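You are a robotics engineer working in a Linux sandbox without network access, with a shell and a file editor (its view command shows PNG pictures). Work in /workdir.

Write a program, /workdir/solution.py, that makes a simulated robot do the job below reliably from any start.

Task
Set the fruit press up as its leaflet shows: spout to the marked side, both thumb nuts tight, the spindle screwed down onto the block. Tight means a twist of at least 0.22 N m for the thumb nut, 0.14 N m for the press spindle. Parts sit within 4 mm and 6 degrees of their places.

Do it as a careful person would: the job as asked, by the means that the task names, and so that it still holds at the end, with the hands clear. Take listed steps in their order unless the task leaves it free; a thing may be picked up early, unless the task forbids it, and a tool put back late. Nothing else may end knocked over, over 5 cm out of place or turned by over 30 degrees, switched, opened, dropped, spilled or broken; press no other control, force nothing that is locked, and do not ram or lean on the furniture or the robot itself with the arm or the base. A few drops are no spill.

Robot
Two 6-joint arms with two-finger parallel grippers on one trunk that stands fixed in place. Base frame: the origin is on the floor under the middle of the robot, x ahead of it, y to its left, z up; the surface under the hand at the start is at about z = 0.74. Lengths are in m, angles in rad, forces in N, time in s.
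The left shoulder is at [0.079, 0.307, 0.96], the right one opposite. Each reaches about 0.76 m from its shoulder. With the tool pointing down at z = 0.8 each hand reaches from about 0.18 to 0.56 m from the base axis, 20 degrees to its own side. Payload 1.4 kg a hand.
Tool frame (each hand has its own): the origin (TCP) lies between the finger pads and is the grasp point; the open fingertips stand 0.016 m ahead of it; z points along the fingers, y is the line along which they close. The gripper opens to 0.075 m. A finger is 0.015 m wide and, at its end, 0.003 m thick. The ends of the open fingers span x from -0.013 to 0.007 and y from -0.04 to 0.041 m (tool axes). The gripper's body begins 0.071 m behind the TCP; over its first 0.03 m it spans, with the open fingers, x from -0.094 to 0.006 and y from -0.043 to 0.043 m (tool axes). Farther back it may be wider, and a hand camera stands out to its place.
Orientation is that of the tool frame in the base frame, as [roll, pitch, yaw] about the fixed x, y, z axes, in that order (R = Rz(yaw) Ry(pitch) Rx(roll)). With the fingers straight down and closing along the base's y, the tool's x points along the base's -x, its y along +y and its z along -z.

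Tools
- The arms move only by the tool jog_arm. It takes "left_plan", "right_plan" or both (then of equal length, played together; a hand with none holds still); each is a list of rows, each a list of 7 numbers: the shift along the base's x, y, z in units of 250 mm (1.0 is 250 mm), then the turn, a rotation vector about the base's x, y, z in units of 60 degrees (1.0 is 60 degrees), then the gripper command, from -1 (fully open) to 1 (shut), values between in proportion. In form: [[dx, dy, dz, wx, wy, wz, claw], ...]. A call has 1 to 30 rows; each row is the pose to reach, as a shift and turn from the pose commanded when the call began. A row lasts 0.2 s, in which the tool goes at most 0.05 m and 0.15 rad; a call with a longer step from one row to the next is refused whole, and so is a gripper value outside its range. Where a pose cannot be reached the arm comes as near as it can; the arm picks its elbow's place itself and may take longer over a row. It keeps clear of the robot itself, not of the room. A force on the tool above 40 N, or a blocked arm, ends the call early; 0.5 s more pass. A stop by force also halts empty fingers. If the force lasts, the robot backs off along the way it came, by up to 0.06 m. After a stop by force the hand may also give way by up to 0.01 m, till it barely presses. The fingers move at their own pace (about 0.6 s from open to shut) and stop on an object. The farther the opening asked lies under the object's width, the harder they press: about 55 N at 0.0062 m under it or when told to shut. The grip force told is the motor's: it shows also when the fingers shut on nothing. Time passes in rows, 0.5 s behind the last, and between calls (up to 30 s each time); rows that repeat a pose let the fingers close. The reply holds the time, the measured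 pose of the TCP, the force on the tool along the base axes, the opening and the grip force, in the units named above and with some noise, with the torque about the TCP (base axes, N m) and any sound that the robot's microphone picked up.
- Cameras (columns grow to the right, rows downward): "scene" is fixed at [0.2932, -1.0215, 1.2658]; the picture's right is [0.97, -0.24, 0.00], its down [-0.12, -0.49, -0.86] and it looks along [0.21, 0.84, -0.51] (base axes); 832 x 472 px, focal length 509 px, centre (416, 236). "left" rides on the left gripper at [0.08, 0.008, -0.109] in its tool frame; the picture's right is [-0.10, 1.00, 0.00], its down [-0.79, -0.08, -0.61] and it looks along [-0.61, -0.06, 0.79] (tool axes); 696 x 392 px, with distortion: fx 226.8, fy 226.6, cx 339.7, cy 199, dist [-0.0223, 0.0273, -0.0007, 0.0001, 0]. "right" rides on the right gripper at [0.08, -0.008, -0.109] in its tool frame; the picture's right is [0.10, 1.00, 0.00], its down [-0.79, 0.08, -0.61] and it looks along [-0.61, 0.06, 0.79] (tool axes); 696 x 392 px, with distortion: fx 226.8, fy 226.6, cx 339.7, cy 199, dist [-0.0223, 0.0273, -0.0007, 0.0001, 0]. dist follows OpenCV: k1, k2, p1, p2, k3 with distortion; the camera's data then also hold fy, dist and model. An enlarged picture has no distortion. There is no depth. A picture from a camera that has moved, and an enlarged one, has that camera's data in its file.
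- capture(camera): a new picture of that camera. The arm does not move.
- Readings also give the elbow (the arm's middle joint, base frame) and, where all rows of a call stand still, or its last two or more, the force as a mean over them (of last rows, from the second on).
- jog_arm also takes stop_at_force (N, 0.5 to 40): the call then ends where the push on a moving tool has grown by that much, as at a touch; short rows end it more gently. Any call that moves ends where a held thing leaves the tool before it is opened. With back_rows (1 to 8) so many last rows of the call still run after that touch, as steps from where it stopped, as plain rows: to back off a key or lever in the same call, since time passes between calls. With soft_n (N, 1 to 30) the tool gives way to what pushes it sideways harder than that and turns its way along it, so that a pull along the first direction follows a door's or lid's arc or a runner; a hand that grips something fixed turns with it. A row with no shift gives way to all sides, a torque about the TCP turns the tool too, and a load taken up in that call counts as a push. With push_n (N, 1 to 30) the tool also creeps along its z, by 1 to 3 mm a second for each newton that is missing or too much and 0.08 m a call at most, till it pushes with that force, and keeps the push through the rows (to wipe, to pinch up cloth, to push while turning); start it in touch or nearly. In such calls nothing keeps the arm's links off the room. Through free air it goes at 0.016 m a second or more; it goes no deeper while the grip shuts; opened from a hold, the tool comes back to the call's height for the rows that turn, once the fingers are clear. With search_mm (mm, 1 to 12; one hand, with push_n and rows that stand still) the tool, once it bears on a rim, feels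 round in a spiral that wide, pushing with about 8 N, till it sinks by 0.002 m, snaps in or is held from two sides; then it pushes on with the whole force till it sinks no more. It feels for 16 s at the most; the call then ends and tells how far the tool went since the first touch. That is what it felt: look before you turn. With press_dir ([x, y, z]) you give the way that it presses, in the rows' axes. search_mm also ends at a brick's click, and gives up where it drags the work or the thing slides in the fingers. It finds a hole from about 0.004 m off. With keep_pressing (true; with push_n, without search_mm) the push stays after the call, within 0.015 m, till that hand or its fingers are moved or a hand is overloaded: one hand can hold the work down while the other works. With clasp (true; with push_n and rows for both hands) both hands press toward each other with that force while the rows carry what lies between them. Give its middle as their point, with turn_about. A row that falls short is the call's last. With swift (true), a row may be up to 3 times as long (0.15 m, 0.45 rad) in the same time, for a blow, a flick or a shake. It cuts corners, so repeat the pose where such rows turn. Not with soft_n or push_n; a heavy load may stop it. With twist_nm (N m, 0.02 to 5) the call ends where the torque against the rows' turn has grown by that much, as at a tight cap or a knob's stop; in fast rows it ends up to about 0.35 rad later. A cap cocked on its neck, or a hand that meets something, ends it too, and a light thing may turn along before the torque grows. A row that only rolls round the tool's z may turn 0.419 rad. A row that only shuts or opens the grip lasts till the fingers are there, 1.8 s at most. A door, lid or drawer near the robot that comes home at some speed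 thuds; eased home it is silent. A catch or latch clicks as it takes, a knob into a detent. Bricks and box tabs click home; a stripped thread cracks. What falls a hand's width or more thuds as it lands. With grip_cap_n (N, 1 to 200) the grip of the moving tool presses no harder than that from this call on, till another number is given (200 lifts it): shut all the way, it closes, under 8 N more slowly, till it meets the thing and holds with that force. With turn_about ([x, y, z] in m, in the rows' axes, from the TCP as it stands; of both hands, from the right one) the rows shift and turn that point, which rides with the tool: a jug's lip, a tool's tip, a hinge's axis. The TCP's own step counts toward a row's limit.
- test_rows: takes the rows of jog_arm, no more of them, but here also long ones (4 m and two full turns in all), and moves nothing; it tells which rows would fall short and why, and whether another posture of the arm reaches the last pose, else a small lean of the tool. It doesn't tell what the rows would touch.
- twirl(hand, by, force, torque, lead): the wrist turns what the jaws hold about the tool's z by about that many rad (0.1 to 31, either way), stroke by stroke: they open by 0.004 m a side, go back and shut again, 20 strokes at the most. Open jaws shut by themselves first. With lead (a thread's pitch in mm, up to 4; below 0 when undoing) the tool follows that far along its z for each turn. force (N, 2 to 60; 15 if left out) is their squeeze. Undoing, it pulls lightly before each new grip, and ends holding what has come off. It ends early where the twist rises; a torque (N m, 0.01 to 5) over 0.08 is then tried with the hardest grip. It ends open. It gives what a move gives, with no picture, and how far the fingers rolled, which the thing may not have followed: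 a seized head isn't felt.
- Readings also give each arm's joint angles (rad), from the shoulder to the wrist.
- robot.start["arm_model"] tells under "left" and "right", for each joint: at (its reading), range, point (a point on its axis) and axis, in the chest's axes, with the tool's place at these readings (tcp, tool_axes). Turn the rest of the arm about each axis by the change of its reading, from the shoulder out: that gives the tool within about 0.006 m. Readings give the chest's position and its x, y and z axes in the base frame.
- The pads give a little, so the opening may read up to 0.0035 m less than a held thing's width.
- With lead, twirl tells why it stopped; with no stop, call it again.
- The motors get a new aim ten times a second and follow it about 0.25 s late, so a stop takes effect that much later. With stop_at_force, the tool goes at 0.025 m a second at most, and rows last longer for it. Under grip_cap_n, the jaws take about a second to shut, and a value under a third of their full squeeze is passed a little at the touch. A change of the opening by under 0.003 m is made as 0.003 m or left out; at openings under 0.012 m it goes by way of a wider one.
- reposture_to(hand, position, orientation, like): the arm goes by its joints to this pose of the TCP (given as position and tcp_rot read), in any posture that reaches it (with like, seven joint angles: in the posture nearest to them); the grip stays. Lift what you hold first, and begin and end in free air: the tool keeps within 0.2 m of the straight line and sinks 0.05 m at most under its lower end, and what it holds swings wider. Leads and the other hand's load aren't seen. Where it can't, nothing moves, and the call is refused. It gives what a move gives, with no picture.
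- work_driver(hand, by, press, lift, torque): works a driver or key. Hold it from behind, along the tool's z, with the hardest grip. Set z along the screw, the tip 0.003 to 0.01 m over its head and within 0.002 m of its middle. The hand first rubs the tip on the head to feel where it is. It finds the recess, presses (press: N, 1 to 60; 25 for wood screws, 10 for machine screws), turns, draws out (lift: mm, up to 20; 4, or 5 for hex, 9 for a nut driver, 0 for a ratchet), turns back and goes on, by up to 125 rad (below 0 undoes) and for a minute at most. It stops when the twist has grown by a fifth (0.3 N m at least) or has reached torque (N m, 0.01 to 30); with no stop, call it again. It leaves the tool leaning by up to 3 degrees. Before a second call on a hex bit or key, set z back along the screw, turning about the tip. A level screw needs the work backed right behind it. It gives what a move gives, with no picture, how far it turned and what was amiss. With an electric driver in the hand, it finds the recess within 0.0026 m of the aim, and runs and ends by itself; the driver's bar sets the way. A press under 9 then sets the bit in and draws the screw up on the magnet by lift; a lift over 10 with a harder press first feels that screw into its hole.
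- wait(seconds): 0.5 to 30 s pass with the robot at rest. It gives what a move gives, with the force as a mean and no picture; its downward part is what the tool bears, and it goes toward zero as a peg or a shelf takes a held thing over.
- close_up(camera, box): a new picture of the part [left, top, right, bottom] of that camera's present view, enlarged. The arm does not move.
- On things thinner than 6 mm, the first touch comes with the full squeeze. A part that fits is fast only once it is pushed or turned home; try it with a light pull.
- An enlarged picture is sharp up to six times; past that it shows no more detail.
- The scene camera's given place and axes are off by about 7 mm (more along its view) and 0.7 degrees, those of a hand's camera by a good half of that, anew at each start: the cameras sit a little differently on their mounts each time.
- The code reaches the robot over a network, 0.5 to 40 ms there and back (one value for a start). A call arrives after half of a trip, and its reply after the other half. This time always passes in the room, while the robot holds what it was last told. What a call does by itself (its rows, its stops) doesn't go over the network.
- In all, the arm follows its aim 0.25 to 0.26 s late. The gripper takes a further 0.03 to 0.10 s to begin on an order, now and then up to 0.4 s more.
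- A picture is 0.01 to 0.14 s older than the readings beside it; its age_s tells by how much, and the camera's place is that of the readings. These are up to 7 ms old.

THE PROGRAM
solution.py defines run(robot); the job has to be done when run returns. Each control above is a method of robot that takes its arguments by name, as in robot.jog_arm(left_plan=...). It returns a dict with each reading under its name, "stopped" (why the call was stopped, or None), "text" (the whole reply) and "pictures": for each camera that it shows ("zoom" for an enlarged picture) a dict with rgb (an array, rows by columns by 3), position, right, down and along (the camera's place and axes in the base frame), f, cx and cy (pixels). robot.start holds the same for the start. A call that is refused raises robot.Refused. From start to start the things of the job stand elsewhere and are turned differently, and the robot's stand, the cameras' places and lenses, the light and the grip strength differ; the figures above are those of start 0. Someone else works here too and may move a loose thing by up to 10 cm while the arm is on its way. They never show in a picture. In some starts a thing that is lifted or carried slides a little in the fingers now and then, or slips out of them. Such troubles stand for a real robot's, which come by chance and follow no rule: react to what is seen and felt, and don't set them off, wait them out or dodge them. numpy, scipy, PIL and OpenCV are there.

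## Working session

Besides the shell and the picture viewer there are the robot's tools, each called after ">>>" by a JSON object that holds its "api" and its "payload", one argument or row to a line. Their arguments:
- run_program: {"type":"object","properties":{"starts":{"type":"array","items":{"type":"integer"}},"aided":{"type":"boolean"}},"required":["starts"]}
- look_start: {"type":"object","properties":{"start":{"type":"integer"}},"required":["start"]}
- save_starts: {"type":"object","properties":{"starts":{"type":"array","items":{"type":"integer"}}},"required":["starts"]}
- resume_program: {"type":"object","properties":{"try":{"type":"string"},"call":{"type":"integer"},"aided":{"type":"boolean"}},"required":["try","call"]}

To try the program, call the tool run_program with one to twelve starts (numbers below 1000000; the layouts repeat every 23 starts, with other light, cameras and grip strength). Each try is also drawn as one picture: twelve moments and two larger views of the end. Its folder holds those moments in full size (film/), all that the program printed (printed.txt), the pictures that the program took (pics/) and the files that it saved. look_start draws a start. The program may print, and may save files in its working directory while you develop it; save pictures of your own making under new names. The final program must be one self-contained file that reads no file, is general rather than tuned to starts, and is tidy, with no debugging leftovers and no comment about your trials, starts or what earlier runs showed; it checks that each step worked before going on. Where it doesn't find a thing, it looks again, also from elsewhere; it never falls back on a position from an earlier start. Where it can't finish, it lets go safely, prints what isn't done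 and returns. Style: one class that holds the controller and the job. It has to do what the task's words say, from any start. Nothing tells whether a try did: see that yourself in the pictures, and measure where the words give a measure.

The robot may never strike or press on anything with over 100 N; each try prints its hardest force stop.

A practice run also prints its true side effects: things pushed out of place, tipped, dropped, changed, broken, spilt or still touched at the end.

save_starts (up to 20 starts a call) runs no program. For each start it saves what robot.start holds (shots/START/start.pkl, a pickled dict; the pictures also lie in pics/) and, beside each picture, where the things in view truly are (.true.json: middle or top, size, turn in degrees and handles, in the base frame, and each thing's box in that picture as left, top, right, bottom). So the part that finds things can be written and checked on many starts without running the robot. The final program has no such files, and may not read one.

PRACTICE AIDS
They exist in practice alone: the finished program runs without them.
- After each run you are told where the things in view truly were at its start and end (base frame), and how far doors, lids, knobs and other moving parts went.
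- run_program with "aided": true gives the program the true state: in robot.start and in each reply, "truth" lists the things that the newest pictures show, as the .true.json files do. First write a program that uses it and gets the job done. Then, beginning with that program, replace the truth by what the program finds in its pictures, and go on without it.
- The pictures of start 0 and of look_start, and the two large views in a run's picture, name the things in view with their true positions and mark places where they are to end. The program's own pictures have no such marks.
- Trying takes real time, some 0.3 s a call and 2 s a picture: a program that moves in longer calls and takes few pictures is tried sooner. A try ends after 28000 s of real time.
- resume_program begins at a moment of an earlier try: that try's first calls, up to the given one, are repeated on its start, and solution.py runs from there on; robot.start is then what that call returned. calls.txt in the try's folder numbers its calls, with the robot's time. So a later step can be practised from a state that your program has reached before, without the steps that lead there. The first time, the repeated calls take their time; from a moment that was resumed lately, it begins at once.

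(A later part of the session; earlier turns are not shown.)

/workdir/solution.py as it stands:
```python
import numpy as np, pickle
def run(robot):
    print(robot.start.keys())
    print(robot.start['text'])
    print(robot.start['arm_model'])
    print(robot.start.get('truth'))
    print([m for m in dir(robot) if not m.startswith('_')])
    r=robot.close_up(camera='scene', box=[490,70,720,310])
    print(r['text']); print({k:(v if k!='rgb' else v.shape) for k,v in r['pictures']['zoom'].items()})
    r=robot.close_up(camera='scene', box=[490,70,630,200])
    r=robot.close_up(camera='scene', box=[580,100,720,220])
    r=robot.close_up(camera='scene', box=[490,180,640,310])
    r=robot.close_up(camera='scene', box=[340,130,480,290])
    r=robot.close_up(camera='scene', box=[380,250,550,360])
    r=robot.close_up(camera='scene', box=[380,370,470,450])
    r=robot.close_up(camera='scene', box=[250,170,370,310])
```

View /tmp/m0.png

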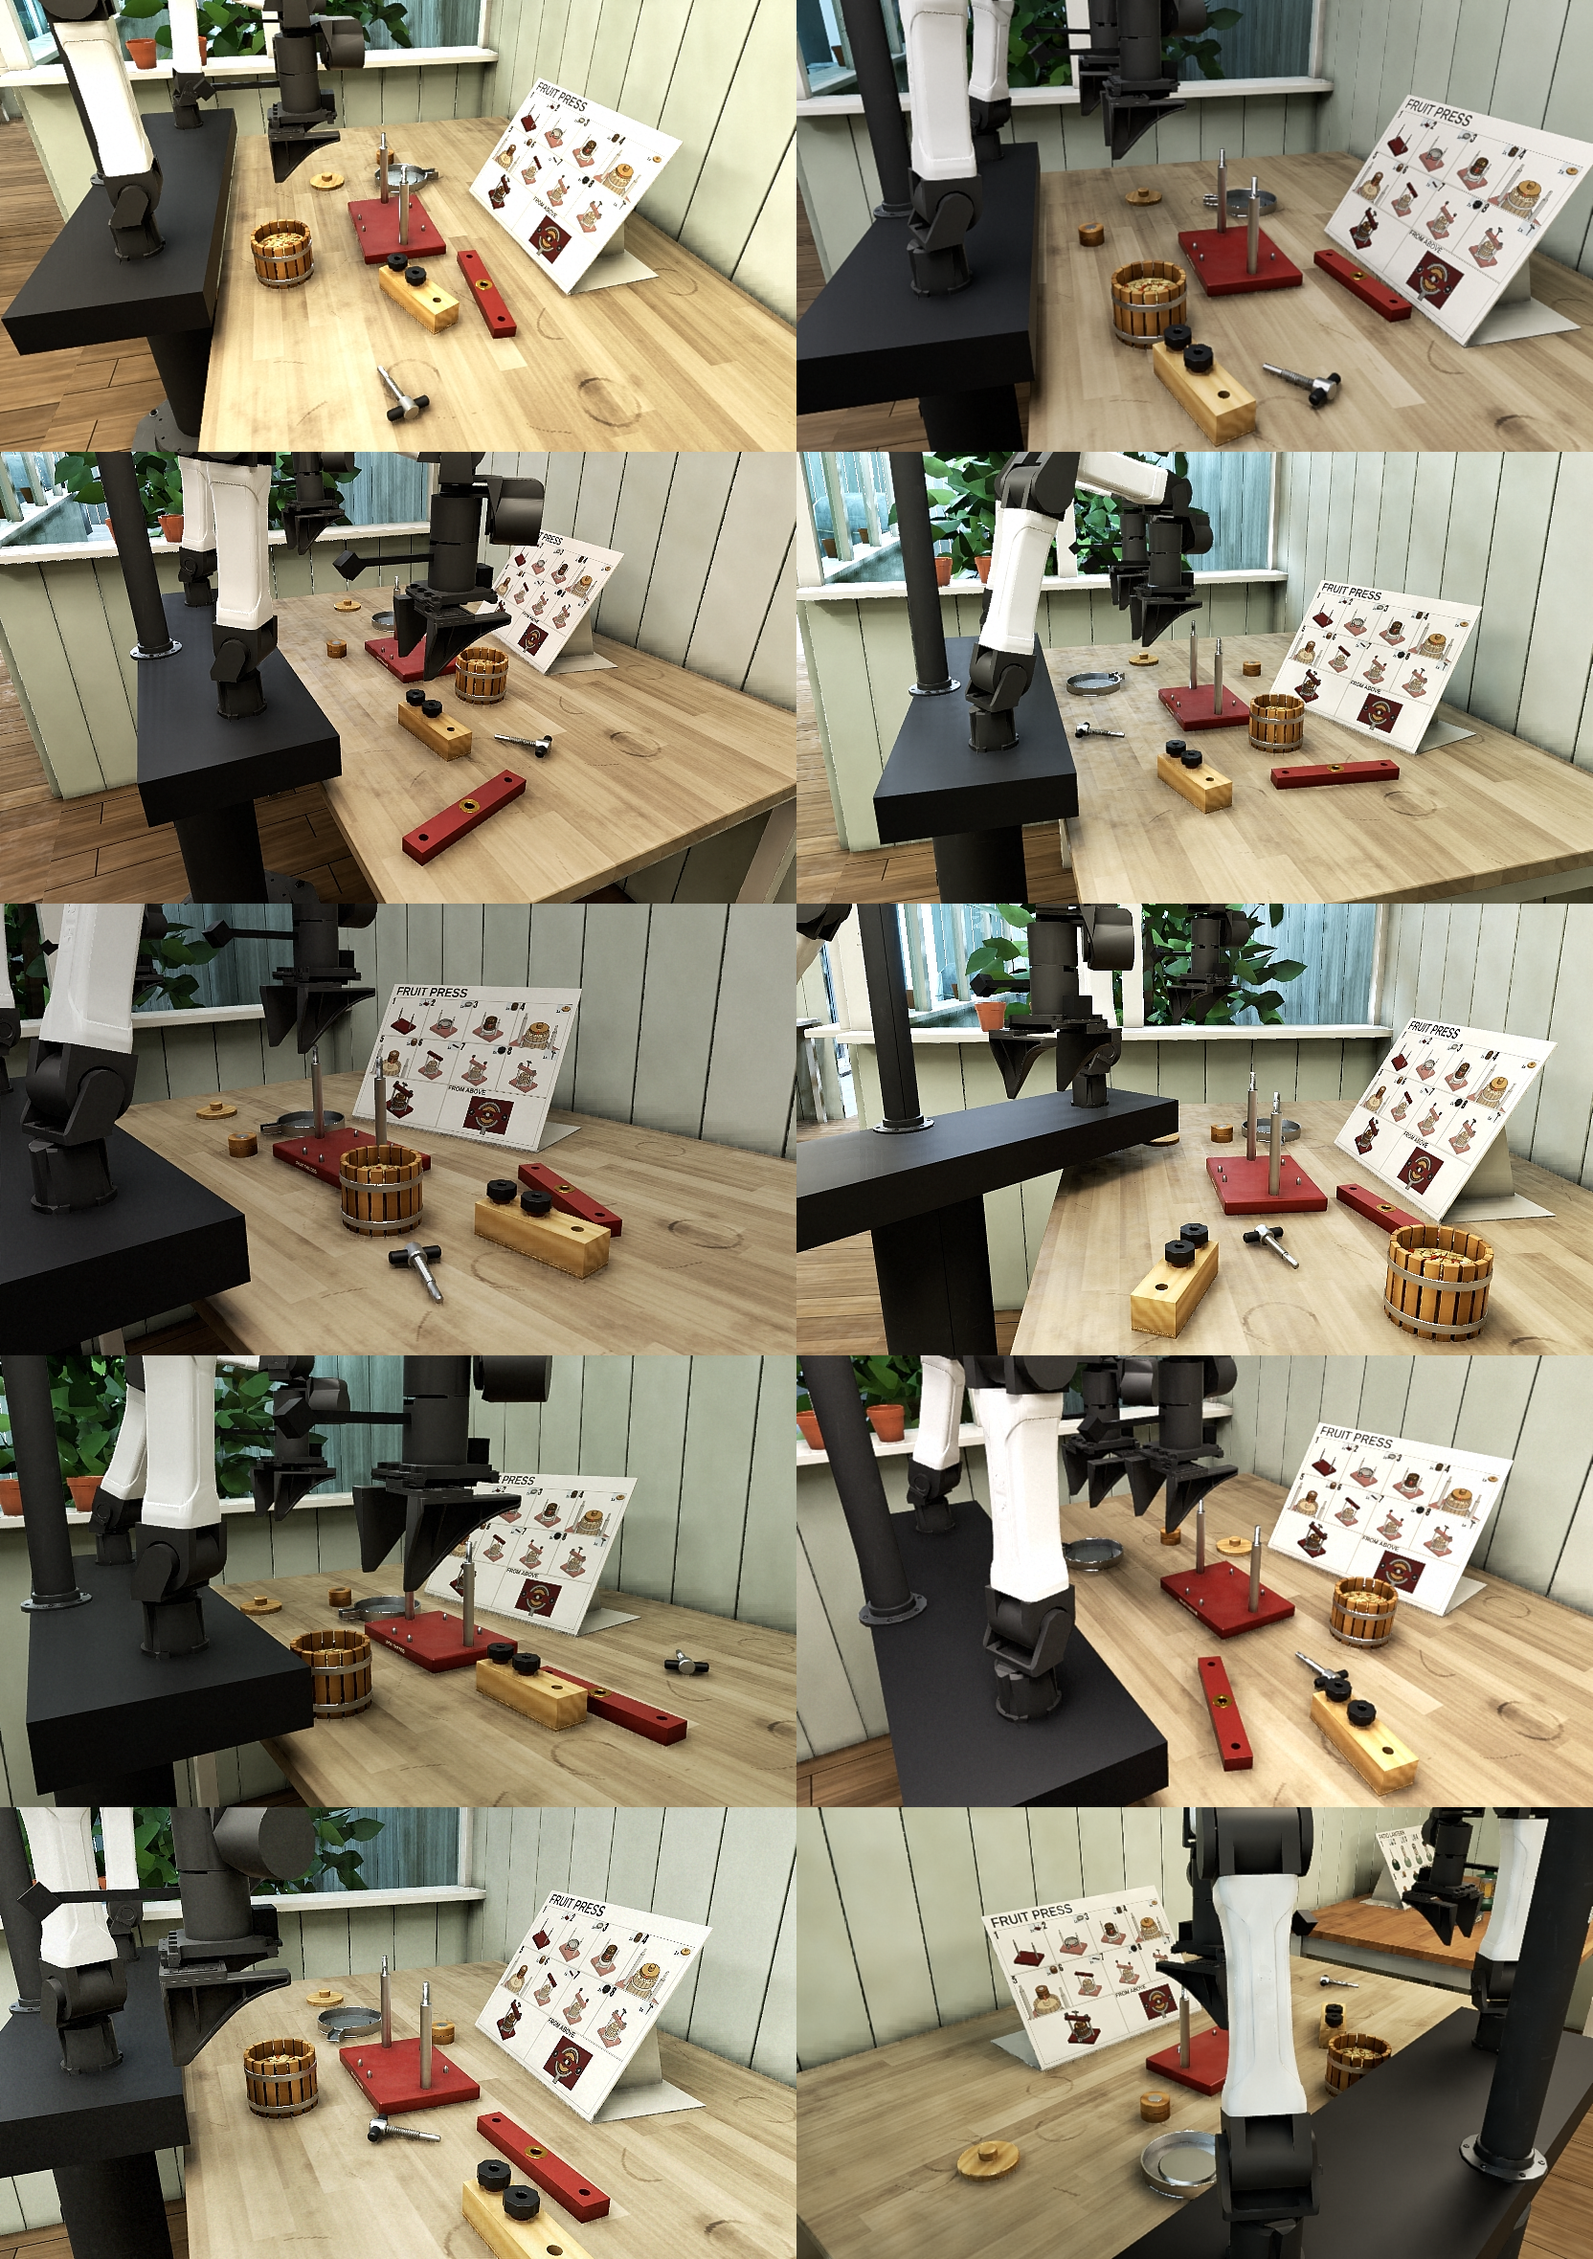

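View /tmp/m1.png

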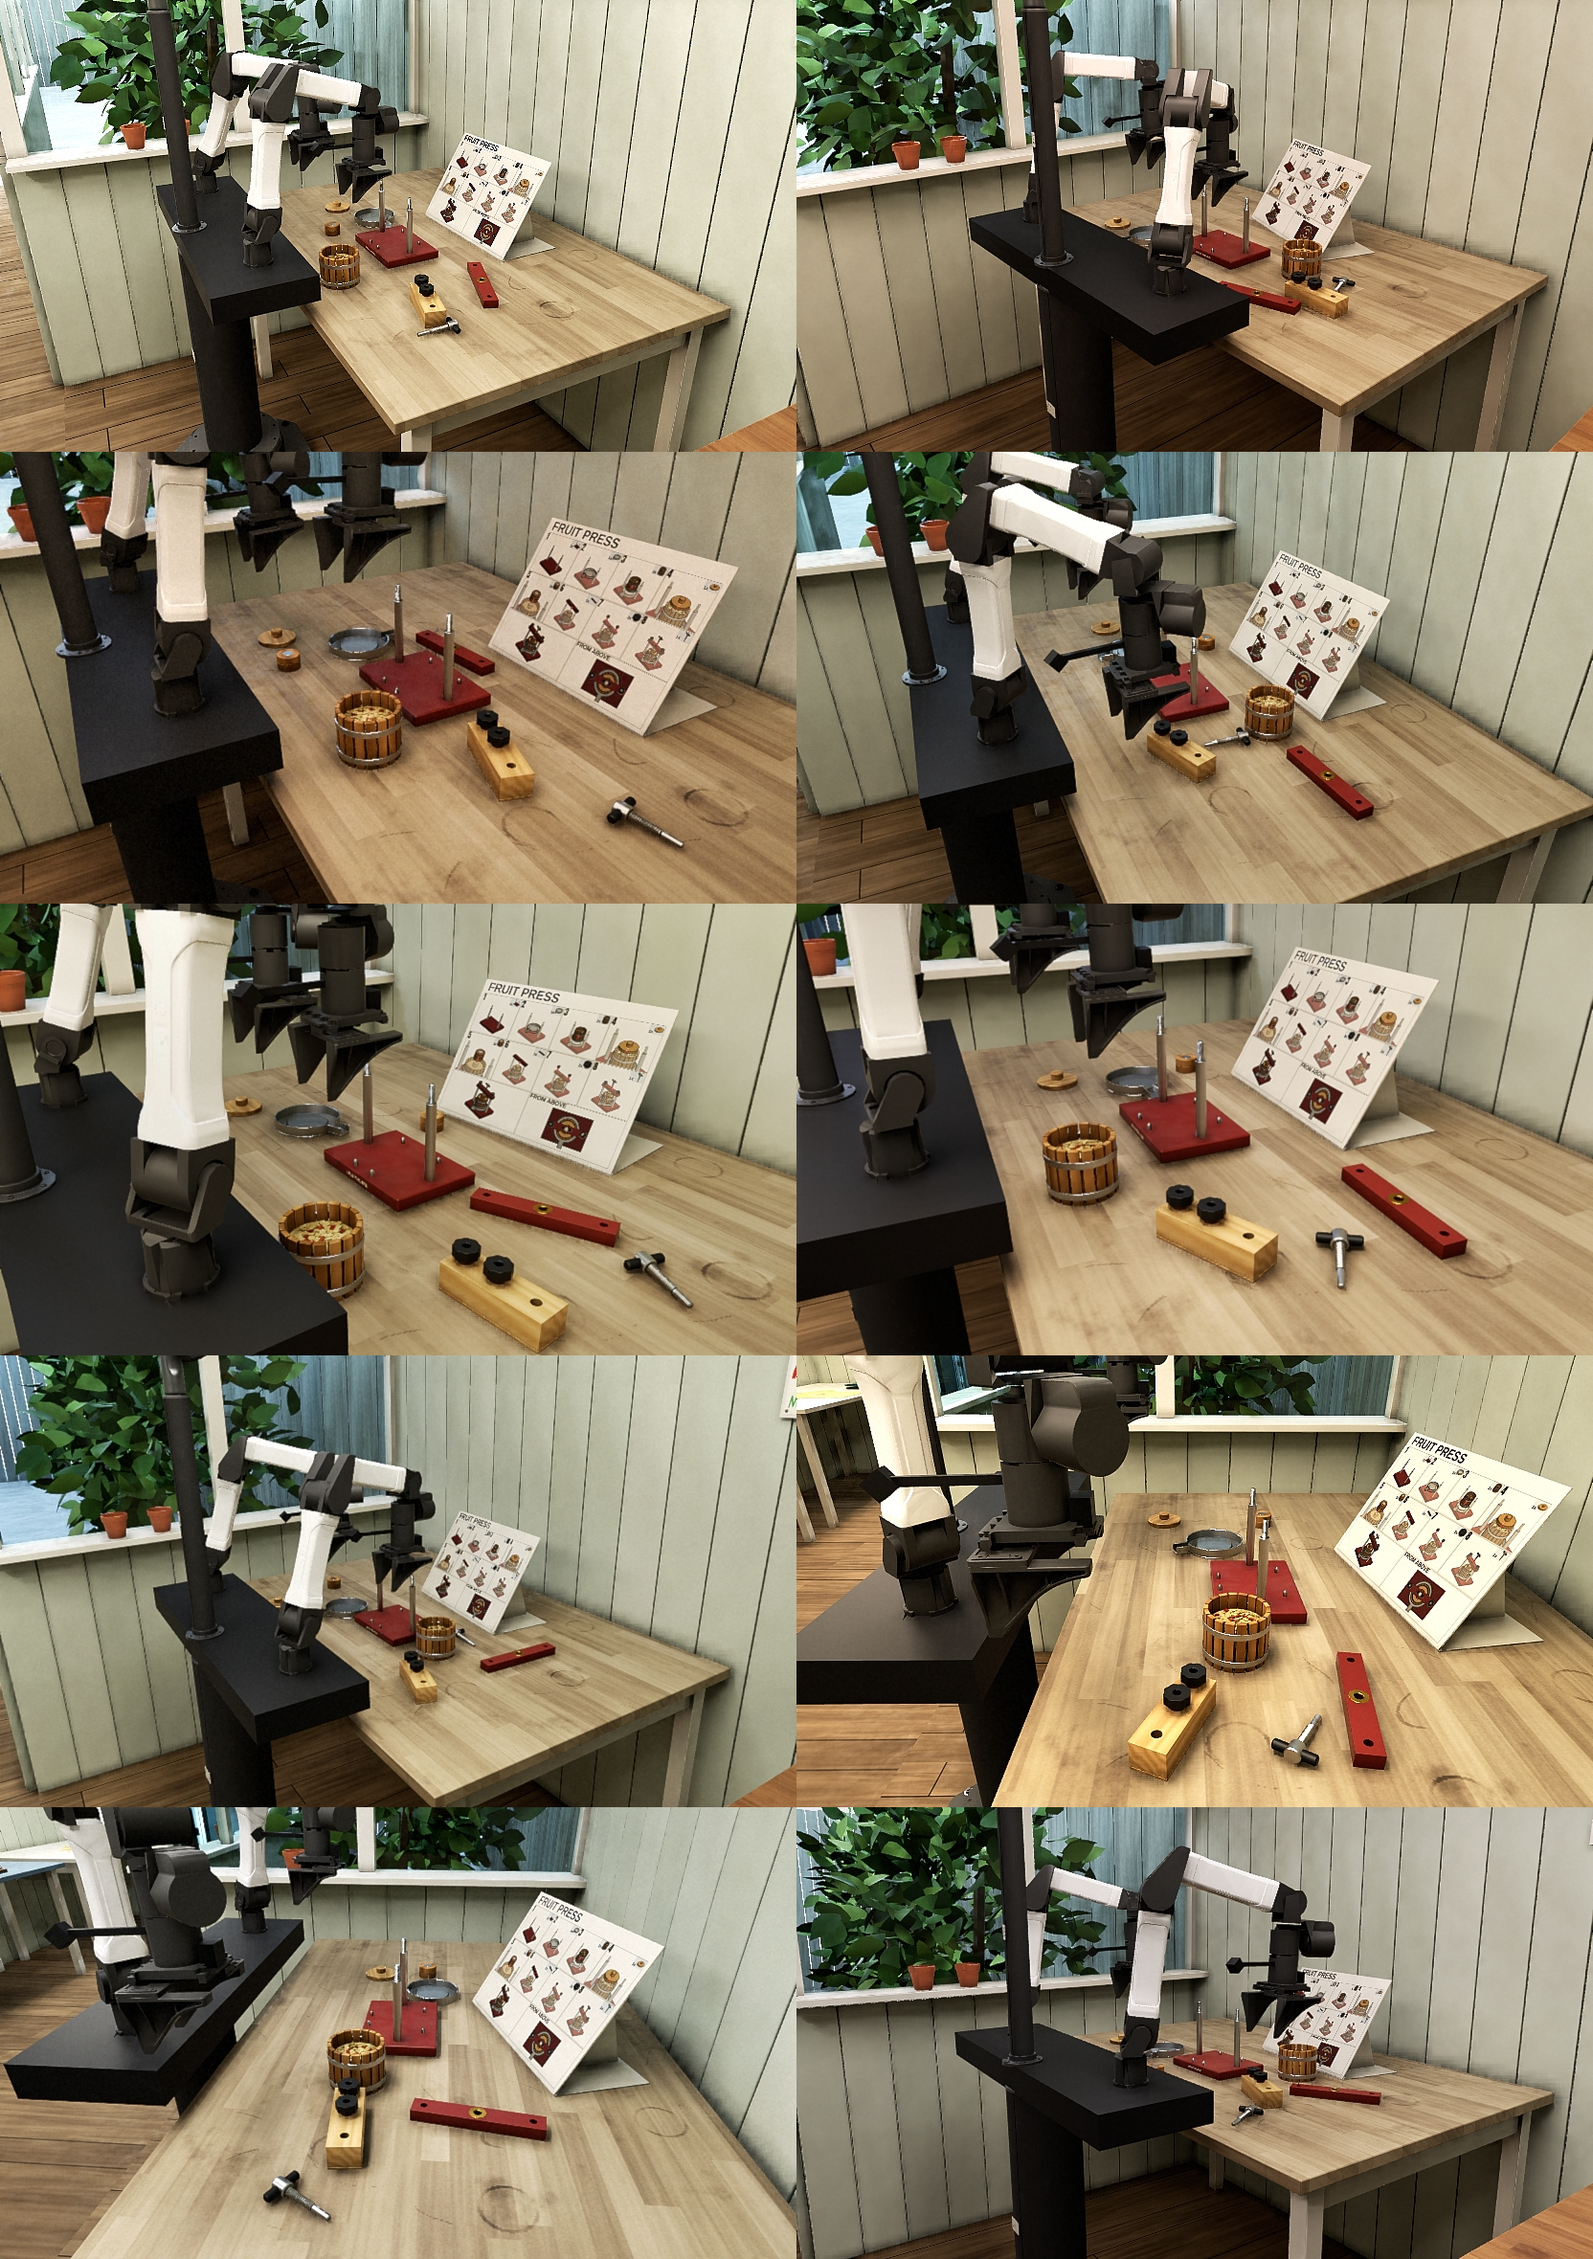

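```bash
mkdir -p /workdir/dev; cd /workdir/dev; cat > kin.py <<'E'
import numpy as np, cv2
from scipy.spatial.transform import Rotation as Rot
def rv(v): return cv2.Rodrigues(np.asarray(v,float))[0]
def lg(R): return Rot.from_matrix(R).as_rotvec()
def Rz(a): c,s=np.cos(a),np.sin(a); return np.array([[c,-s,0],[s,c,0],[0,0,1.]])
def Ry(a): c,s=np.cos(a),np.sin(a); return np.array([[c,0,s],[0,1.,0],[-s,0,c]])
def Rx(a): c,s=np.cos(a),np.sin(a); return np.array([[1.,0,0],[0,c,-s],[0,s,c]])
def T(R=np.eye(3),p=(0,0,0)):
    M=np.eye(4); M[:3,:3]=R; M[:3,3]=p; return M
def pose(r,h): return T(Rot.from_euler('xyz',r[h+'_tcp_rot']).as_matrix(), r[h+'_position'])
def screw(pt,ax,a):
    R=rv(np.asarray(ax)*a); return T(R,pt-R@pt)
def zero_model(m):
    idx=[0,1,3,4,5,6]
    P=np.array(m['point'])[idx]+[0,0,.96]; A=np.array(m['axis'])[idx]; A/=np.linalg.norm(A,axis=1)[:,None]; q=np.array(m['at'])[idx]
    tool=T(np.array(m['tool_axes']).T,np.array(m['tcp'])+[0,0,.96])
    return P,A,q,tool
E
cat > /tmp/a.py <<'E'
import sys; sys.path.insert(0,'/workdir/dev')
from kin import *
import pickle
np.set_printoptions(precision=4,suppress=True,linewidth=150)
for h in ['left','right']:
  out=[]
  for s in range(20):
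    d=pickle.load(open(f'/workdir/shots/{s}/start.pkl','rb'))
    P,A,q,tool=zero_model(d['arm_model'][h])
    ref=np.array([0,0,0,0,np.pi/2,0])
    M=np.eye(4);PP=[];AA=[]
    for i in range(6):
        PP.append(M[:3,:3]@P[i]+M[:3,3]);AA.append(M[:3,:3]@A[i])
        M=M@screw(P[i],A[i],ref[i]-q[i])
    t=M@tool
    Tt=pose(d,h); c=d['pictures'][h]
    C=np.linalg.inv(Tt)@T(np.array([c['right'],c['down'],c['along']]).T,c['position'])
    out.append(np.r_[np.ravel(PP),np.ravel(AA),t[:3].ravel(),C[:3].ravel()])
  out=np.array(out); m=out.mean(0); print(h,out.std(0).max()); print(m[:18].reshape(6,3)); print(m[18:36].reshape(6,3)); print(m[36:48].reshape(3,4)); print(m[48:].reshape(3,4), out.std(0)[48:].max())
for s in range(20):
    d=pickle.load(open(f'/workdir/shots/{s}/start.pkl','rb')); c=d['pictures']['right']; print(c['f'],c['fy'],c['cx'],c['cy'],c['dist'],end=' | ')
E
python3 /tmp/a.py; python3 -c "
import cv2,scipy,numpy;print(cv2.__version__,scipy.__version__,numpy.__version__)"; pip list 2>/dev/null | head -40; which gcc g++
```

```text
left 0.0011345890594903368
[[ 0.06    0.3     0.9191]
 [ 0.08    0.3     0.96  ]
 [ 0.08    0.3     1.224 ]
 [ 0.02    0.3     1.469 ]
 [-0.0195  0.3     1.543 ]
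 [ 0.02    0.3     1.5783]]
[[ 0.  0. -1.]
 [ 0.  1.  0.]
 [ 0.  1.  0.]
 [ 0.  1. -0.]
 [-1.  0. -0.]
 [ 0. -0. -1.]]
[[ 1.     -0.     -0.      0.064 ]
 [ 0.      1.      0.      0.3   ]
 [ 0.     -0.      1.      1.7093]]
[[-0.0974 -0.787  -0.6093  0.0801]
 [ 0.9953 -0.0769 -0.0598  0.0079]
 [ 0.0002 -0.6122  0.7907 -0.109 ]] 0.0011345890594903368
right 0.0011678367401597555
[[ 0.06   -0.3     0.9191]
 [ 0.08   -0.3     0.96  ]
 [ 0.08   -0.3     1.224 ]
 [ 0.02   -0.3     1.469 ]
 [-0.0195 -0.3     1.543 ]
 [ 0.02   -0.3     1.5783]]
[[ 0.  0.  1.]
 [ 0.  1.  0.]
 [ 0.  1. -0.]
 [ 0.  1. -0.]
 [ 1. -0.  0.]
 [-0. -0.  1.]]
[[ 1.      0.     -0.      0.064 ]
 [-0.      1.     -0.     -0.3   ]
 [ 0.      0.      1.      1.7093]]
[[ 0.0973 -0.787  -0.6092  0.0801]
 [ 0.9953  0.077   0.0596 -0.0078]
 [-0.0001 -0.6121  0.7908 -0.1091]] 0.0011678367401597555
226.8 226.6 339.7 199.0 [-0.0223  0.0273 -0.0007  0.0001  0.    ] | 226.8 226.6 339.7 199.0 [-0.0223  0.0273 -0.0007  0.0001  0.    ] | 226.8 226.6 339.7 199.0 [-0.0223  0.0273 -0.0007  0.0001  0.    ] | 226.8 226.6 339.7 199.0 [-0.0223  0.0273 -0.0007  0.0001  0.    ] | 226.8 226.6 339.7 199.0 [-0.0223  0.0273 -0.0007  0.0001  0.    ] | 226.8 226.6 339.7 199.0 [-0.0223  0.0273 -0.0007  0.0001  0.    ] | 226.8 226.6 339.7 199.0 [-0.0223  0.0273 -0.0007  0.0001  0.    ] | 226.8 226.6 339.7 199.0 [-0.0223  0.0273 -0.0007  0.0001  0.    ] | 226.8 226.6 339.7 199.0 [-0.0223  0.0273 -0.0007  0.0001  0.    ] | 226.8 226.6 339.7 199.0 [-0.0223  0.0273 -0.0007  0.0001  0.    ] | 226.8 226.6 339.7 199.0 [-0.0223  0.0273 -0.0007  0.0001  0.    ] | 226.8 226.6 339.7 199.0 [-0.0223  0.0273 -0.0007  0.0001  0.    ] | 226.8 226.6 339.7 199.0 [-0.0223  0.0273 -0.0007  0.0001  0.    ] | 226.8 226.6 339.7 199.0 [-0.0223  0.0273 -0.0007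  0.0001  0.    ] | 226.8 226.6 339.7 199.0 [-0.0223  0.0273 -0.0007  0.0001  0.    ] | 226.8 226.6 339.7 199.0 [-0.0223  0.0273 -0.0007  0.0001  0.    ] | 226.8 226.6 339.7 199.0 [-0.0223  0.0273 -0.0007  0.0001  0.    ] | 226.8 226.6 339.7 199.0 [-0.0223  0.0273 -0.0007  0.0001  0.    ] | 226.8 226.6 339.7 199.0 [-0.0223  0.0273 -0.0007  0.0001  0.    ] | 226.8 226.6 339.7 199.0 [-0.0223  0.0273 -0.0007  0.0001  0.    ] | 4.12.0 1.16.1 2.3.5which: no gcc in (/usr/local/sbin:/usr/local/bin:/usr/sbin:/usr/bin:/sbin:/bin)
which: no g++ in (/usr/local/sbin:/usr/local/bin:/usr/sbin:/usr/bin:/sbin:/bin)
```

```bash
cd /workdir/dev; cat > xlib.py <<'E'
import numpy as np, cv2, pickle, time
from scipy.spatial.transform import Rotation as Rot
np.set_printoptions(precision=4,suppress=True,linewidth=170)
def rv(v): return cv2.Rodrigues(np.asarray(v,float))[0]
def lg(R): return Rot.from_matrix(R).as_rotvec()
def Rz(a): c,s=np.cos(a),np.sin(a); return np.array([[c,-s,0],[s,c,0],[0,0,1.]])
def Ry(a): c,s=np.cos(a),np.sin(a); return np.array([[c,0,s],[0,1.,0],[-s,0,c]])
def Rx(a): c,s=np.cos(a),np.sin(a); return np.array([[1.,0,0],[0,c,-s],[0,s,c]])
def T(R=np.eye(3),p=(0,0,0)):
    M=np.eye(4); M[:3,:3]=R; M[:3,3]=p; return M
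inv=np.linalg.inv
def pose(r,h): return T(Rot.from_euler('xyz',r[h+'_tcp_rot']).as_matrix(), r[h+'_position'])
SIDE={'left':1,'right':-1}
LO=np.array([-2.58,-1.536,0.24,-1.536,-1.536,-2.059]); HI=np.array([2.58,2.059,3.054,1.536,1.536,2.059])
def chain(h,a):
    M=T(p=(0.06,0.3*SIDE[h],0.96)); out=[]
    for R,p in ((Rz(a[0]),(0.02,0,0)),(Ry(a[1]),(0,0,0.264)),(Ry(a[2]),(-0.06,0,0.245)),(Ry(a[3]),(0,0,0.074)),(Rx(a[4]),(0,0,0)),(Rz(a[5]),(0.044,0,0.1663))):
        M=M@T(R); out.append(M); M=M@T(p=p)
    return out+[M]
def fk(h,a): return chain(h,a)[-1]
def ik(h,M):
    R=M[:3,:3]; W=M[:3,3]-R@[0.044,0,0.1663]-[0.06,0.3*SIDE[h],0.96]
    a1=np.arctan2(W[1],W[0]); L=Rz(-a1)@R
    a5=-np.arcsin(np.clip(L[1,2],-1,1)); pitch=np.arctan2(L[0,2],L[2,2])%(2*np.pi); a6=np.arctan2(L[1,0],L[1,1])
    r=np.hypot(W[0],W[1])-0.02-0.074*np.sin(pitch); z=W[2]-0.074*np.cos(pitch)
    l1,l2=0.264,np.hypot(.06,.245); d=np.hypot(r,z)
    c=(d*d-l1*l1-l2*l2)/(2*l1*l2)
    if abs(c)>1: return None
    e=np.arccos(c); a2=np.arctan2(r,z)-np.arctan2(l2*np.sin(e),l1+l2*np.cos(e)); a3=e+np.arctan2(.06,.245)
    return np.array([a1,a2,a3,pitch-a2-a3,a5,a6])
def ok(a,m=0.05): return a is not None and np.all(a>LO+m) and np.all(a<HI-m)
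def joints(r,h):
    q=np.array(r[h+'_joint angles'])[[0,1,3,4,5,6]]; q[4]-=np.pi/2
    if h=='left': q[[0,4,5]]*=-1
    return q
DOWN=np.diag([-1.,1,-1])
CAM={h:T(np.array([[-0.0974*s,-0.787,-0.6092],[0.9953,-0.077*s,-0.0597*s],[0,-0.6122,0.7907]]),(0.0801,0.0079*s,-0.109)) for h,s in SIDE.items()}
def campose(c): return T(np.array([c['right'],c['down'],c['along']],float).T,c['position'])
class X:
    def __init__(s,robot):
        s.robot=robot; s.r=robot.start; s.log=[]; s.claw={'left':-1,'right':-1}; s.n=0
        s.cmd={h:pose(s.r,h) for h in SIDE}
    def call(s,name,tag=None,**k):
        t=time.time(); r=getattr(s.robot,name)(**k); s.n+=1
        if 'left_position' in r: s.r=r
        e={a:b for a,b in r.items() if a!='pictures'}; e['pictures']={c:{a:b for a,b in p.items() if a!='rgb'} for c,p in r.get('pictures',{}).items()}
        s.log.append(dict(n=s.n,name=name,tag=tag,args=k,r=e,real=time.time()-t,cmd={h:s.cmd[h].copy() for h in SIDE}))
        return r
    def save(s): pickle.dump(s.log,open('log.pkl','wb'))
    def play(s,h,poses,**k):
        for i in range(0,len(poses),30):
            c=s.cmd[h]; rows=[[*((P[:3,3]-c[:3,3])/.25),*(lg(P[:3,:3]@c[:3,:3].T)/(np.pi/3)),s.claw[h]] for P in poses[i:i+30]]
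            s.cmd[h]=poses[i:i+30][-1]
            r=s.call('jog_arm',**{h+'_plan':[[float(v) for v in x] for x in rows]},**k)
            if r['stopped']: print('STOP',r['stopped']); s.cmd[h]=pose(r,h); break
        return r
    def line(s,h,M,step=0.03,astep=0.1,hold=1,**k):
        c=s.cmd[h]; d=M[:3,3]-c[:3,3]; w=lg(M[:3,:3]@c[:3,:3].T)
        n=max(1,int(np.ceil(max(np.linalg.norm(d)/step,np.linalg.norm(w)/astep))))
        return s.play(h,[T(rv(w*i/n)@c[:3,:3],c[:3,3]+d*i/n) for i in range(1,n+1)]+[M]*hold,**k)
    def jmove(s,h,b,hold=2):
        a=ik(h,s.cmd[h]); n=1
        while True:
            P=[fk(h,a+(b-a)*i/n) for i in range(n+1)]
            if max(max(np.linalg.norm(p[:3,3]-q[:3,3])/.04,np.linalg.norm(lg(p[:3,:3]@q[:3,:3].T))/.13) for p,q in zip(P,P[1:]))<1: break
            n+=1
        return s.play(h,P[1:]+[P[-1]]*hold)
    def zoom(s,h,pt,rad,tag=None):
        C=pose(s.r,h)@CAM[h]; q=inv(C)@[*pt,1]; u=339.7+226.8*q[0]/q[2]; v=199+226.8*q[1]/q[2]; w=226.8*rad/q[2]
        b=[int(max(0,u-w*1.77)),int(max(0,v-w)),int(min(696,u+w*1.77)),int(min(392,v+w))]
        return s.call('close_up',tag=tag,camera=h,box=b)
def viewpose(h,target,dist,az,el,up=0.35,roll=0):
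    # camera at dist from target, az: heading of view, el: downward angle; target seen 'up' rad above axis
    d=np.array([np.cos(az)*np.cos(el),np.sin(az)*np.cos(el),-np.sin(el)])
    right=np.array([-np.sin(az),np.cos(az),0]); R=np.array([right,np.cross(d,right),d]).T@Rz(roll)@Rx(-up)
    return T(R,np.asarray(target)-d*dist)@inv(CAM[h])
E
cat > e1.py <<'E'
def run(robot):
    x=X(robot); rng=np.random.default_rng(1)
    tr={t['name']:t for t in robot.start['truth']}
    F=np.array(tr['press frame']['centre']); F[2]=0.79
    try:
      for h in ['right','left']:
        home=ik(h,x.cmd[h]); up=x.cmd[h].copy(); up[2,3]=1.05
        r=x.line(h,up); print(r['text'], r['pictures'].keys())
        k=0
        while k<(22 if h=='right' else 10):
            M=viewpose(h,F,rng.uniform(.3,.48),rng.uniform(-2,2),rng.uniform(.6,1.5),rng.uniform(.3,.45),rng.uniform(-.4,.4))
            a=ik(h,M)
            if not ok(a,.15) or M[2,3]<1.0 or M[0,3]>.6 or M[0,3]<.22 or (M[1,3]*SIDE[h]<-.1): continue
            b=ik(h,x.cmd[h]); 
            if min(fk(h,b+(a-b)*t)[2,3] for t in np.linspace(0,1,10))<0.995: continue
            k+=1
            r=x.jmove(h,a); x.call('capture',tag='full',camera=h); x.zoom(h,F+[0,0,.03],.17,'frame')
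            print(k,a,joints(x.r,h)-a,pose(x.r,h)[:3,3]-M[:3,3],x.r[h+'_contact_force'],[round(l['real'],1) for l in x.log[-3:]])
        x.jmove(h,ik(h,T(Rz(SIDE[h]*.8)@DOWN,(.22,.5*SIDE[h],1.05))))
    finally: x.save()
E
cat xlib.py e1.py > ../solution.py; python3 -c "
from xlib import *
d=pickle.load(open('../shots/0/start.pkl','rb'))
for h in SIDE: print(ik(h,pose(d,h)),joints(d,h),fk(h,joints(d,h))-pose(d,h))
"
```

```text
[ 0.3385  0.1084  1.7675  1.2672 -0.0107  0.3369] [ 0.339   0.108   1.77    1.267  -0.0102  0.337 ] [[ 0.     -0.0004 -0.0016 -0.0006]
 [-0.0004  0.     -0.0011 -0.0002]
 [ 0.0016 -0.0011 -0.     -0.0004]
 [ 0.      0.      0.      0.    ]]
[ 0.0864 -0.0235  1.8915  1.27   -0.0053  0.087 ] [ 0.087  -0.023   1.89    1.271  -0.0048  0.086 ] [[ 0.     -0.0016  0.0002  0.0002]
 [-0.0016  0.     -0.0005  0.    ]
 [-0.0002 -0.0005 -0.      0.0003]
 [ 0.      0.      0.      0.    ]]
```

>>> {"api": "run_program", "payload": {
  "starts": [0],
  "aided": true
}}

```text
start 0: the program ran to its end; ended at 86 s after 100 calls; force stops 0; side effects: none; picture: runs/003_start0/film.png
truly, at the start (base frame, m): juice pan middle [0.585, 0.087, 0.751], turned 95.0 degrees; slatted press basket middle [0.268, -0.245, 0.782], turned 64.0 degrees; pressing plate middle [0.386, 0.117, 0.754], turned 71.0 degrees; packing block middle [0.557, 0.216, 0.756], turned -173.0 degrees; cross beam middle [0.598, -0.392, 0.751], turned 86.0 degrees; thumb nut middle [0.458, -0.339, 0.793], turned -67.0 degrees; thumb nut middle [0.478, -0.385, 0.793], turned -67.0 degrees; press spindle middle [0.401, -0.564, 0.748], turned 15.0 degrees; spindle rest middle [0.48, -0.39, 0.761], turned -67.0 degrees; press frame middle [0.495, -0.15, 0.833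], turned -90.0 degrees; clay seedling pot middle [0.05, 0.705, 0.964], turned 0.0 degrees
truly, at the end (base frame, m): juice pan middle [0.585, 0.087, 0.751], turned 95.0 degrees; slatted press basket middle [0.268, -0.245, 0.782], turned 64.0 degrees; pressing plate middle [0.386, 0.117, 0.754], turned 71.0 degrees; packing block middle [0.557, 0.216, 0.756], turned -173.0 degrees; cross beam middle [0.598, -0.392, 0.751], turned 86.0 degrees; thumb nut middle [0.458, -0.339, 0.793], turned -67.0 degrees; thumb nut middle [0.478, -0.385, 0.793], turned -67.0 degrees; press spindle middle [0.401, -0.564, 0.748], turned 15.0 degrees; spindle rest middle [0.48, -0.39, 0.761], turned -67.0 degrees; clay seedling pot middle [-0.1, 0.705, 0.964], turned 0.0 degrees
cp_rot: [3.131, -0.003, -3.14]
left_contact_force: [-1.9, -0.9, -1.9]
left_moment: [0.01, -0.04, 0.02]
left_grip_width: 0.075
left_grasp_force: 0.1
left_joint angles: [-0.337, 0.126, 0.0, 1.487, 1.529, 1.581, -0.335]
left_elbow: [0.11, 0.3171, 1.222]
left hand out of reach, approached as far as the arm can: row 3 (row 3: joint 4 at its end (1 is at the shoulder); short by 0.02 m and 0.0 rad)
right_position: [0.2209, -0.4989, 1.0337]
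right_tcp_rot: [-3.14, 0.016, 2.349]
right_contact_force: [-1.2, 1.7, -0.9]
right_moment: [-0.02, -0.03, 0.06]
right_grip_width: 0.075
right_grasp_force: 0.1
right_joint angles: [-0.876, 0.112, 0.0, 1.491, 1.525, 1.571, -0.086]
right_elbow: [0.0921, -0.338, 1.222]
left joints allow a turn about the tool's z of: [1.745, -2.443]
chest position: [0.0001, 0.0001, 0.96]
chest axes: [[1.0, 0.0, 0.0], [0.0, 1.0, 0.0], [0.0, 0.0, 1.0]] dict_keys([])
1 [-0.8663  0.3475  1.1648  1.0944 -0.0785  0.2754] [ 0.0003 -0.0265  0.1202 -0.0944  0.0033  0.0006] [-0.0007  0.0001 -0.0211] [-0.9, 1.8, -1.1] [2.7, 0.7, 0.5]
2 [-0.8005  0.534   0.9095  1.2904 -0.0338  0.3833] [-0.0005 -0.042   0.1415 -0.1084 -0.0014 -0.0043] [ 0.0002 -0.0005 -0.0179] [1.9, -3.7, 1.9] [1.1, 0.8, 0.6]
3 [-0.6675  0.1567  1.4094  0.9907  0.1629  0.3303] [-0.0025 -0.0087  0.0916 -0.0777 -0.0092  0.0047] [ 0.001  -0.0002 -0.021 ] [1.7, -1.7, 1.3] [1.1, 0.7, 0.5]
4 [-0.5024  0.7803  0.66    1.3691  0.4156  0.557 ] [ 0.0054 -0.0493  0.159  -0.1141 -0.0018 -0.    ] [ 0.0021  0.0022 -0.0172] [-4.1, 1.4, -2.4] [1.1, 0.6, 0.5]
5 [-0.9795  0.1713  1.4884  0.8867 -0.2338 -0.1207] [ 0.0035  0.0017  0.0756 -0.0717  0.0056  0.0057] [ 0.0014 -0.0008 -0.0203] [1.1, -2.4, 1.1] [1.4, 0.9, 0.6]
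6 [-0.39    0.5095  1.1707  1.0579  0.5697  0.4414] [ 0.006  -0.0265  0.1143 -0.0949 -0.0009  0.0016] [-0.0009  0.0033 -0.0186] [-3.6, 1.3, -1.9] [1.4, 0.6, 0.5]
7 [-1.1341  0.6453  0.8099  1.3659 -0.4394 -0.4646] [ 0.0001 -0.0413  0.1451 -0.1089  0.0062  0.0016] [-0.0009 -0.001  -0.0185] [-0.6, 2.9, -1.9] [1.6, 0.6, 0.5]
8 [-0.7967  0.7754  0.6751  1.1989 -0.0046 -0.1217] [-0.0043 -0.0474  0.1539 -0.1119 -0.0076 -0.0073] [-0.0006 -0.0007 -0.0173] [0.4, -1.0, 1.6] [1.1, 0.9, 0.5]
9 [-0.5407  0.4272  1.1061  1.1332  0.3665  0.957 ] [-0.0053 -0.0172  0.1159 -0.0962 -0.0067 -0.004 ] [ 0.0001 -0.0014 -0.0231] [2.7, -1.3, 1.3] [1.6, 0.8, 0.5]
10 [-0.6079  0.4095  1.0749  1.2075  0.2021  0.8484] [ 0.0019 -0.0225  0.1351 -0.1045  0.0037  0.0086] [ 0.0006 -0.0002 -0.0256] [-0.2, -0.4, -1.1] [0.9, 0.6, 0.4]
```

```bash
cd /workdir; ls runs; cat runs/003*/printed.txt | cut -c1-220
```

```text
002_start0
003_start0
time_s: 1.1
left_position: [0.2984, 0.4011, 0.966]
left_tcp_rot: [3.131, -0.005, -3.14]
left_contact_force: [0.6, 1.2, -0.2]
left_moment: [0.02, 0.01, 0.0]
left_grip_width: 0.075
left_grasp_force: 0.1
left_joint angles: [-0.337, 0.108, 0.0, 1.77, 1.267, 1.581, -0.337]
left_elbow: [0.106, 0.316, 1.2219]
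right_position: [0.281, -0.2762, 1.0339]
right_tcp_rot: [3.136, 0.005, 3.141]
right_contact_force: [-2.4, 0.0, -1.6]
right_moment: [-0.02, 0.0, 0.0]
right_grip_width: 0.075
right_grasp_force: 0.0
right_joint angles: [0.086, -0.009, 0.0, 1.618, 1.527, 1.566, 0.086]
right_elbow: [0.0779, -0.298, 1.2239]
right hand out of reach, approached as far as the arm can: row 3 (row 3: joint 4 at its end (1 is at the shoulder); short by 0.015 m and 0.0 rad)
right joints allow a turn about the tool's z of: [1.222, -1.396]
chest position: [0.0001, 0.0001, 0.96]
chest axes: [[1.0, 0.0, 0.0], [0.0, 1.0, 0.0], [0.0, 0.0, 1.0]] dict_keys([])
1 [ 0.1257  0.3008  1.313   1.2972 -0.2773 -1.4025] [-0.0067 -0.0178  0.08   -0.0632 -0.0005  0.0015] [-0.0011 -0.0027 -0.0138] [-1.4, 0.3, -1.7] [2.1, 0.8, 0.5]
2 [ 0.5056 -0.0085  1.5047  1.2449  0.1822  0.2689] [ 0.0004 -0.0155  0.0783 -0.0599 -0.001  -0.0049] [-0.0004 -0.0003 -0.015 ] [1.6, 0.6, 0.6] [1.9, 0.7, 0.4]
3 [ 0.2535 -0.1564  1.7569  1.1239 -0.0852  0.5361] [ 0.0035 -0.0056  0.0671 -0.0559  0.0084 -0.0071] [ 0.0001 -0.0007 -0.0155] [1.1, 0.6, 0.9] [1.3, 0.6, 0.4]
4 [-0.1521  0.1269  1.4938  1.289  -0.525  -1.3638] [ 0.0021 -0.0119  0.0772 -0.066   0.0053  0.0038] [-0.0007 -0.0004 -0.0161] [-1.6, 0.6, -1.2] [2.4, 0.8, 0.4]
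5 [0.8604 0.184  1.3876 1.3611 0.546  0.7751] [-0.0034 -0.022   0.0824 -0.0661 -0.0018 -0.0071] [-0.0003 -0.002  -0.0142] [-0.8, -2.8, -2.4] [2.2, 0.6, 0.5]
6 [ 0.3717 -0.0537  1.5168  1.2539  0.0286 -0.4077] [ 0.0023 -0.0163  0.0802 -0.0639  0.0006  0.0007] [ 0.0005  0.0006 -0.0153] [-1.2, -1.3, -0.8] [1.5, 0.7, 0.4]
7 [ 0.3606 -0.139   1.6793  1.1246  0.0259 -0.1374] [ 0.0044 -0.015   0.0747 -0.0586  0.0023 -0.0056] [-0.0004  0.0004 -0.0153] [1.9, 0.8, 1.0] [1.1, 0.6, 0.4]
8 [ 0.257   0.1218  1.4844  1.1327 -0.1046 -0.2522] [ 0.003  -0.0188  0.0846 -0.0677  0.0018  0.0012] [-0.0017  0.0002 -0.0155] [-2.8, -1.4, -1.4] [0.9, 0.6, 0.5]
9 [ 0.2037  0.482   1.1113  1.3822 -0.1785 -1.0955] [-0.0017 -0.03    0.0997 -0.0802  0.0007  0.0015] [-0.0014 -0.0004 -0.0136] [-3.0, -0.9, -1.5] [1.7, 1.2, 0.9]
10 [0.4198 0.3846 1.2372 1.2706 0.1851 0.9195] [-0.0008 -0.0056  0.0698 -0.0596  0.0001 -0.0085] [ 0.0002 -0.0005 -0.0155] [-0.2, 0.0, 0.4] [2.5, 0.9, 0.7]
11 [-0.2288  0.0384  1.4826  1.3763 -0.5313 -1.2283] [ 0.0018 -0.0154  0.0774 -0.0693  0.0025  0.0083] [ 0.0011  0.0003 -0.015 ] [1.8, 0.2, 1.3] [2.6, 1.1, 0.7]
12 [ 0.256   0.4199  1.2103  1.2565 -0.1549 -0.6337] [ 0.004  -0.0189  0.0897 -0.0715 -0.0019  0.0037] [-0.0023  0.0017 -0.0153] [-2.5, -1.3, -0.7] [1.3, 0.7, 0.6]
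13 [ 1.0088 -0.2078  1.95    1.1102  0.5906  1.4623] [-0.0038 -0.0032  0.062  -0.0582 -0.0024 -0.0053] [ 0.     -0.0009 -0.0151] [0.9, 0.1, 0.6] [2.3, 1.0, 0.6]
14 [ 0.64   -0.1132  1.6344  1.2476  0.2654  1.3087] [ 0.001  -0.0208  0.0846 -0.0716  0.0048 -0.0017] [ 0.0005 -0.0002 -0.0154] [-0.9, -1.6, -1.1] [1.1, 0.6, 0.6]
15 [ 0.4162  0.4857  1.1289  1.2968  0.0861 -0.1666] [ 0.0048 -0.0217  0.0821 -0.0718  0.0051  0.0006] [-0.0007  0.001  -0.0127] [-1.7, -1.2, -1.0] [2.2, 0.7, 0.6]
16 [0.63   0.2181 1.4272 1.1964 0.3535 0.4231] [-0.005  -0.0051  0.0668 -0.0624 -0.0083 -0.0061] [ 0.0009 -0.0003 -0.0153] [3.9, 3.9, 2.1] [1.2, 0.9, 0.6]
17 [ 0.364   0.0873  1.6625  0.957   0.005  -0.3199] [ 0.001  -0.0053  0.0635 -0.056   0.0022 -0.0011] [-0.0011 -0.0005 -0.0147] [1.9, 1.2, 0.4] [1.4, 0.7, 0.5]
18 [ 0.4569  0.1372  1.5261  1.1628  0.1457 -0.0506] [-0.0069 -0.0152  0.0779 -0.0688 -0.0045 -0.0154] [ 0.0004 -0.0025 -0.0146] [-1.9, -1.7, -1.2] [0.9, 0.6, 0.6]
19 [ 0.0842 -0.0014  1.7231  0.9996 -0.2949 -0.4894] [-0.0042  0.0014  0.0609 -0.0576  0.0021 -0.0006] [ 0.0005 -0.0018 -0.0158] [1.6, 0.3, 0.6] [1.1, 0.7, 0.5]
20 [ 0.4719 -0.2597  1.8864  1.0428  0.1328  0.6029] [-0.0029 -0.0093  0.0646 -0.0618 -0.0016 -0.0099] [ 0.0012 -0.0002 -0.0138] [2.0, 1.1, 1.1] [1.6, 0.9, 0.5]
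21 [0.708  0.127  1.5645 1.1937 0.4032 1.031 ] [ 0.001  -0.021   0.0795 -0.0697 -0.002  -0.005 ] [-0.0015 -0.0011 -0.0138] [-1.6, -2.1, -1.5] [1.0, 0.7, 0.7]
22 [ 0.0123 -0.5195  2.1552  0.9078 -0.296  -0.6395] [ 0.0017 -0.0095  0.0618 -0.0528  0.0012  0.0055] [-0.0001  0.0004 -0.014 ] [1.3, 0.7, 0.5] [1.9, 0.6, 0.5]
time_s: 60.7
left_position: [0.2989, 0.4007, 1.0315]
left_tcp_rot: [3.131, -0.003, -3.14]
left_contact_force: [-1.9, -0.9, -1.9]
left_moment: [0.01, -0.04, 0.02]
left_grip_width: 0.075
left_grasp_force: 0.1
left_joint angles: [-0.337, 0.126, 0.0, 1.487, 1.529, 1.581, -0.335]
left_elbow: [0.11, 0.3171, 1.222]
left hand out of reach, approached as far as the arm can: row 3 (row 3: joint 4 at its end (1 is at the shoulder); short by 0.02 m and 0.0 rad)
right_position: [0.2209, -0.4989, 1.0337]
right_tcp_rot: [-3.14, 0.016, 2.349]
right_contact_force: [-1.2, 1.7, -0.9]
right_moment: [-0.02, -0.03, 0.06]
right_grip_width: 0.075
right_grasp_force: 0.1
right_joint angles: [-0.876, 0.112, 0.0, 1.491, 1.525, 1.571, -0.086]
right_elbow: [0.0921, -0.338, 1.222]
left joints allow a turn about the tool's z of: [1.745, -2.443]
chest position: [0.0001, 0.0001, 0.96]
chest axes: [[1.0, 0.0, 0.0], [0.0, 1.0, 0.0], [0.0, 0.0, 1.0]] dict_keys([])
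1 [-0.8663  0.3475  1.1648  1.0944 -0.0785  0.2754] [ 0.0003 -0.0265  0.1202 -0.0944  0.0033  0.0006] [-0.0007  0.0001 -0.0211] [-0.9, 1.8, -1.1] [2.7, 0.7, 0.5]
2 [-0.8005  0.534   0.9095  1.2904 -0.0338  0.3833] [-0.0005 -0.042   0.1415 -0.1084 -0.0014 -0.0043] [ 0.0002 -0.0005 -0.0179] [1.9, -3.7, 1.9] [1.1, 0.8, 0.6]
3 [-0.6675  0.1567  1.4094  0.9907  0.1629  0.3303] [-0.0025 -0.0087  0.0916 -0.0777 -0.0092  0.0047] [ 0.001  -0.0002 -0.021 ] [1.7, -1.7, 1.3] [1.1, 0.7, 0.5]
4 [-0.5024  0.7803  0.66    1.3691  0.4156  0.557 ] [ 0.0054 -0.0493  0.159  -0.1141 -0.0018 -0.    ] [ 0.0021  0.0022 -0.0172] [-4.1, 1.4, -2.4] [1.1, 0.6, 0.5]
5 [-0.9795  0.1713  1.4884  0.8867 -0.2338 -0.1207] [ 0.0035  0.0017  0.0756 -0.0717  0.0056  0.0057] [ 0.0014 -0.0008 -0.0203] [1.1, -2.4, 1.1] [1.4, 0.9, 0.6]
6 [-0.39    0.5095  1.1707  1.0579  0.5697  0.4414] [ 0.006  -0.0265  0.1143 -0.0949 -0.0009  0.0016] [-0.0009  0.0033 -0.0186] [-3.6, 1.3, -1.9] [1.4, 0.6, 0.5]
7 [-1.1341  0.6453  0.8099  1.3659 -0.4394 -0.4646] [ 0.0001 -0.0413  0.1451 -0.1089  0.0062  0.0016] [-0.0009 -0.001  -0.0185] [-0.6, 2.9, -1.9] [1.6, 0.6, 0.5]
8 [-0.7967  0.7754  0.6751  1.1989 -0.0046 -0.1217] [-0.0043 -0.0474  0.1539 -0.1119 -0.0076 -0.0073] [-0.0006 -0.0007 -0.0173] [0.4, -1.0, 1.6] [1.1, 0.9, 0.5]
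9 [-0.5407  0.4272  1.1061  1.1332  0.3665  0.957 ] [-0.0053 -0.0172  0.1159 -0.0962 -0.0067 -0.004 ] [ 0.0001 -0.0014 -0.0231] [2.7, -1.3, 1.3] [1.6, 0.8, 0.5]
10 [-0.6079  0.4095  1.0749  1.2075  0.2021  0.8484] [ 0.0019 -0.0225  0.1351 -0.1045  0.0037  0.0086] [ 0.0006 -0.0002 -0.0256] [-0.2, -0.4, -1.1] [0.9, 0.6, 0.4]
```

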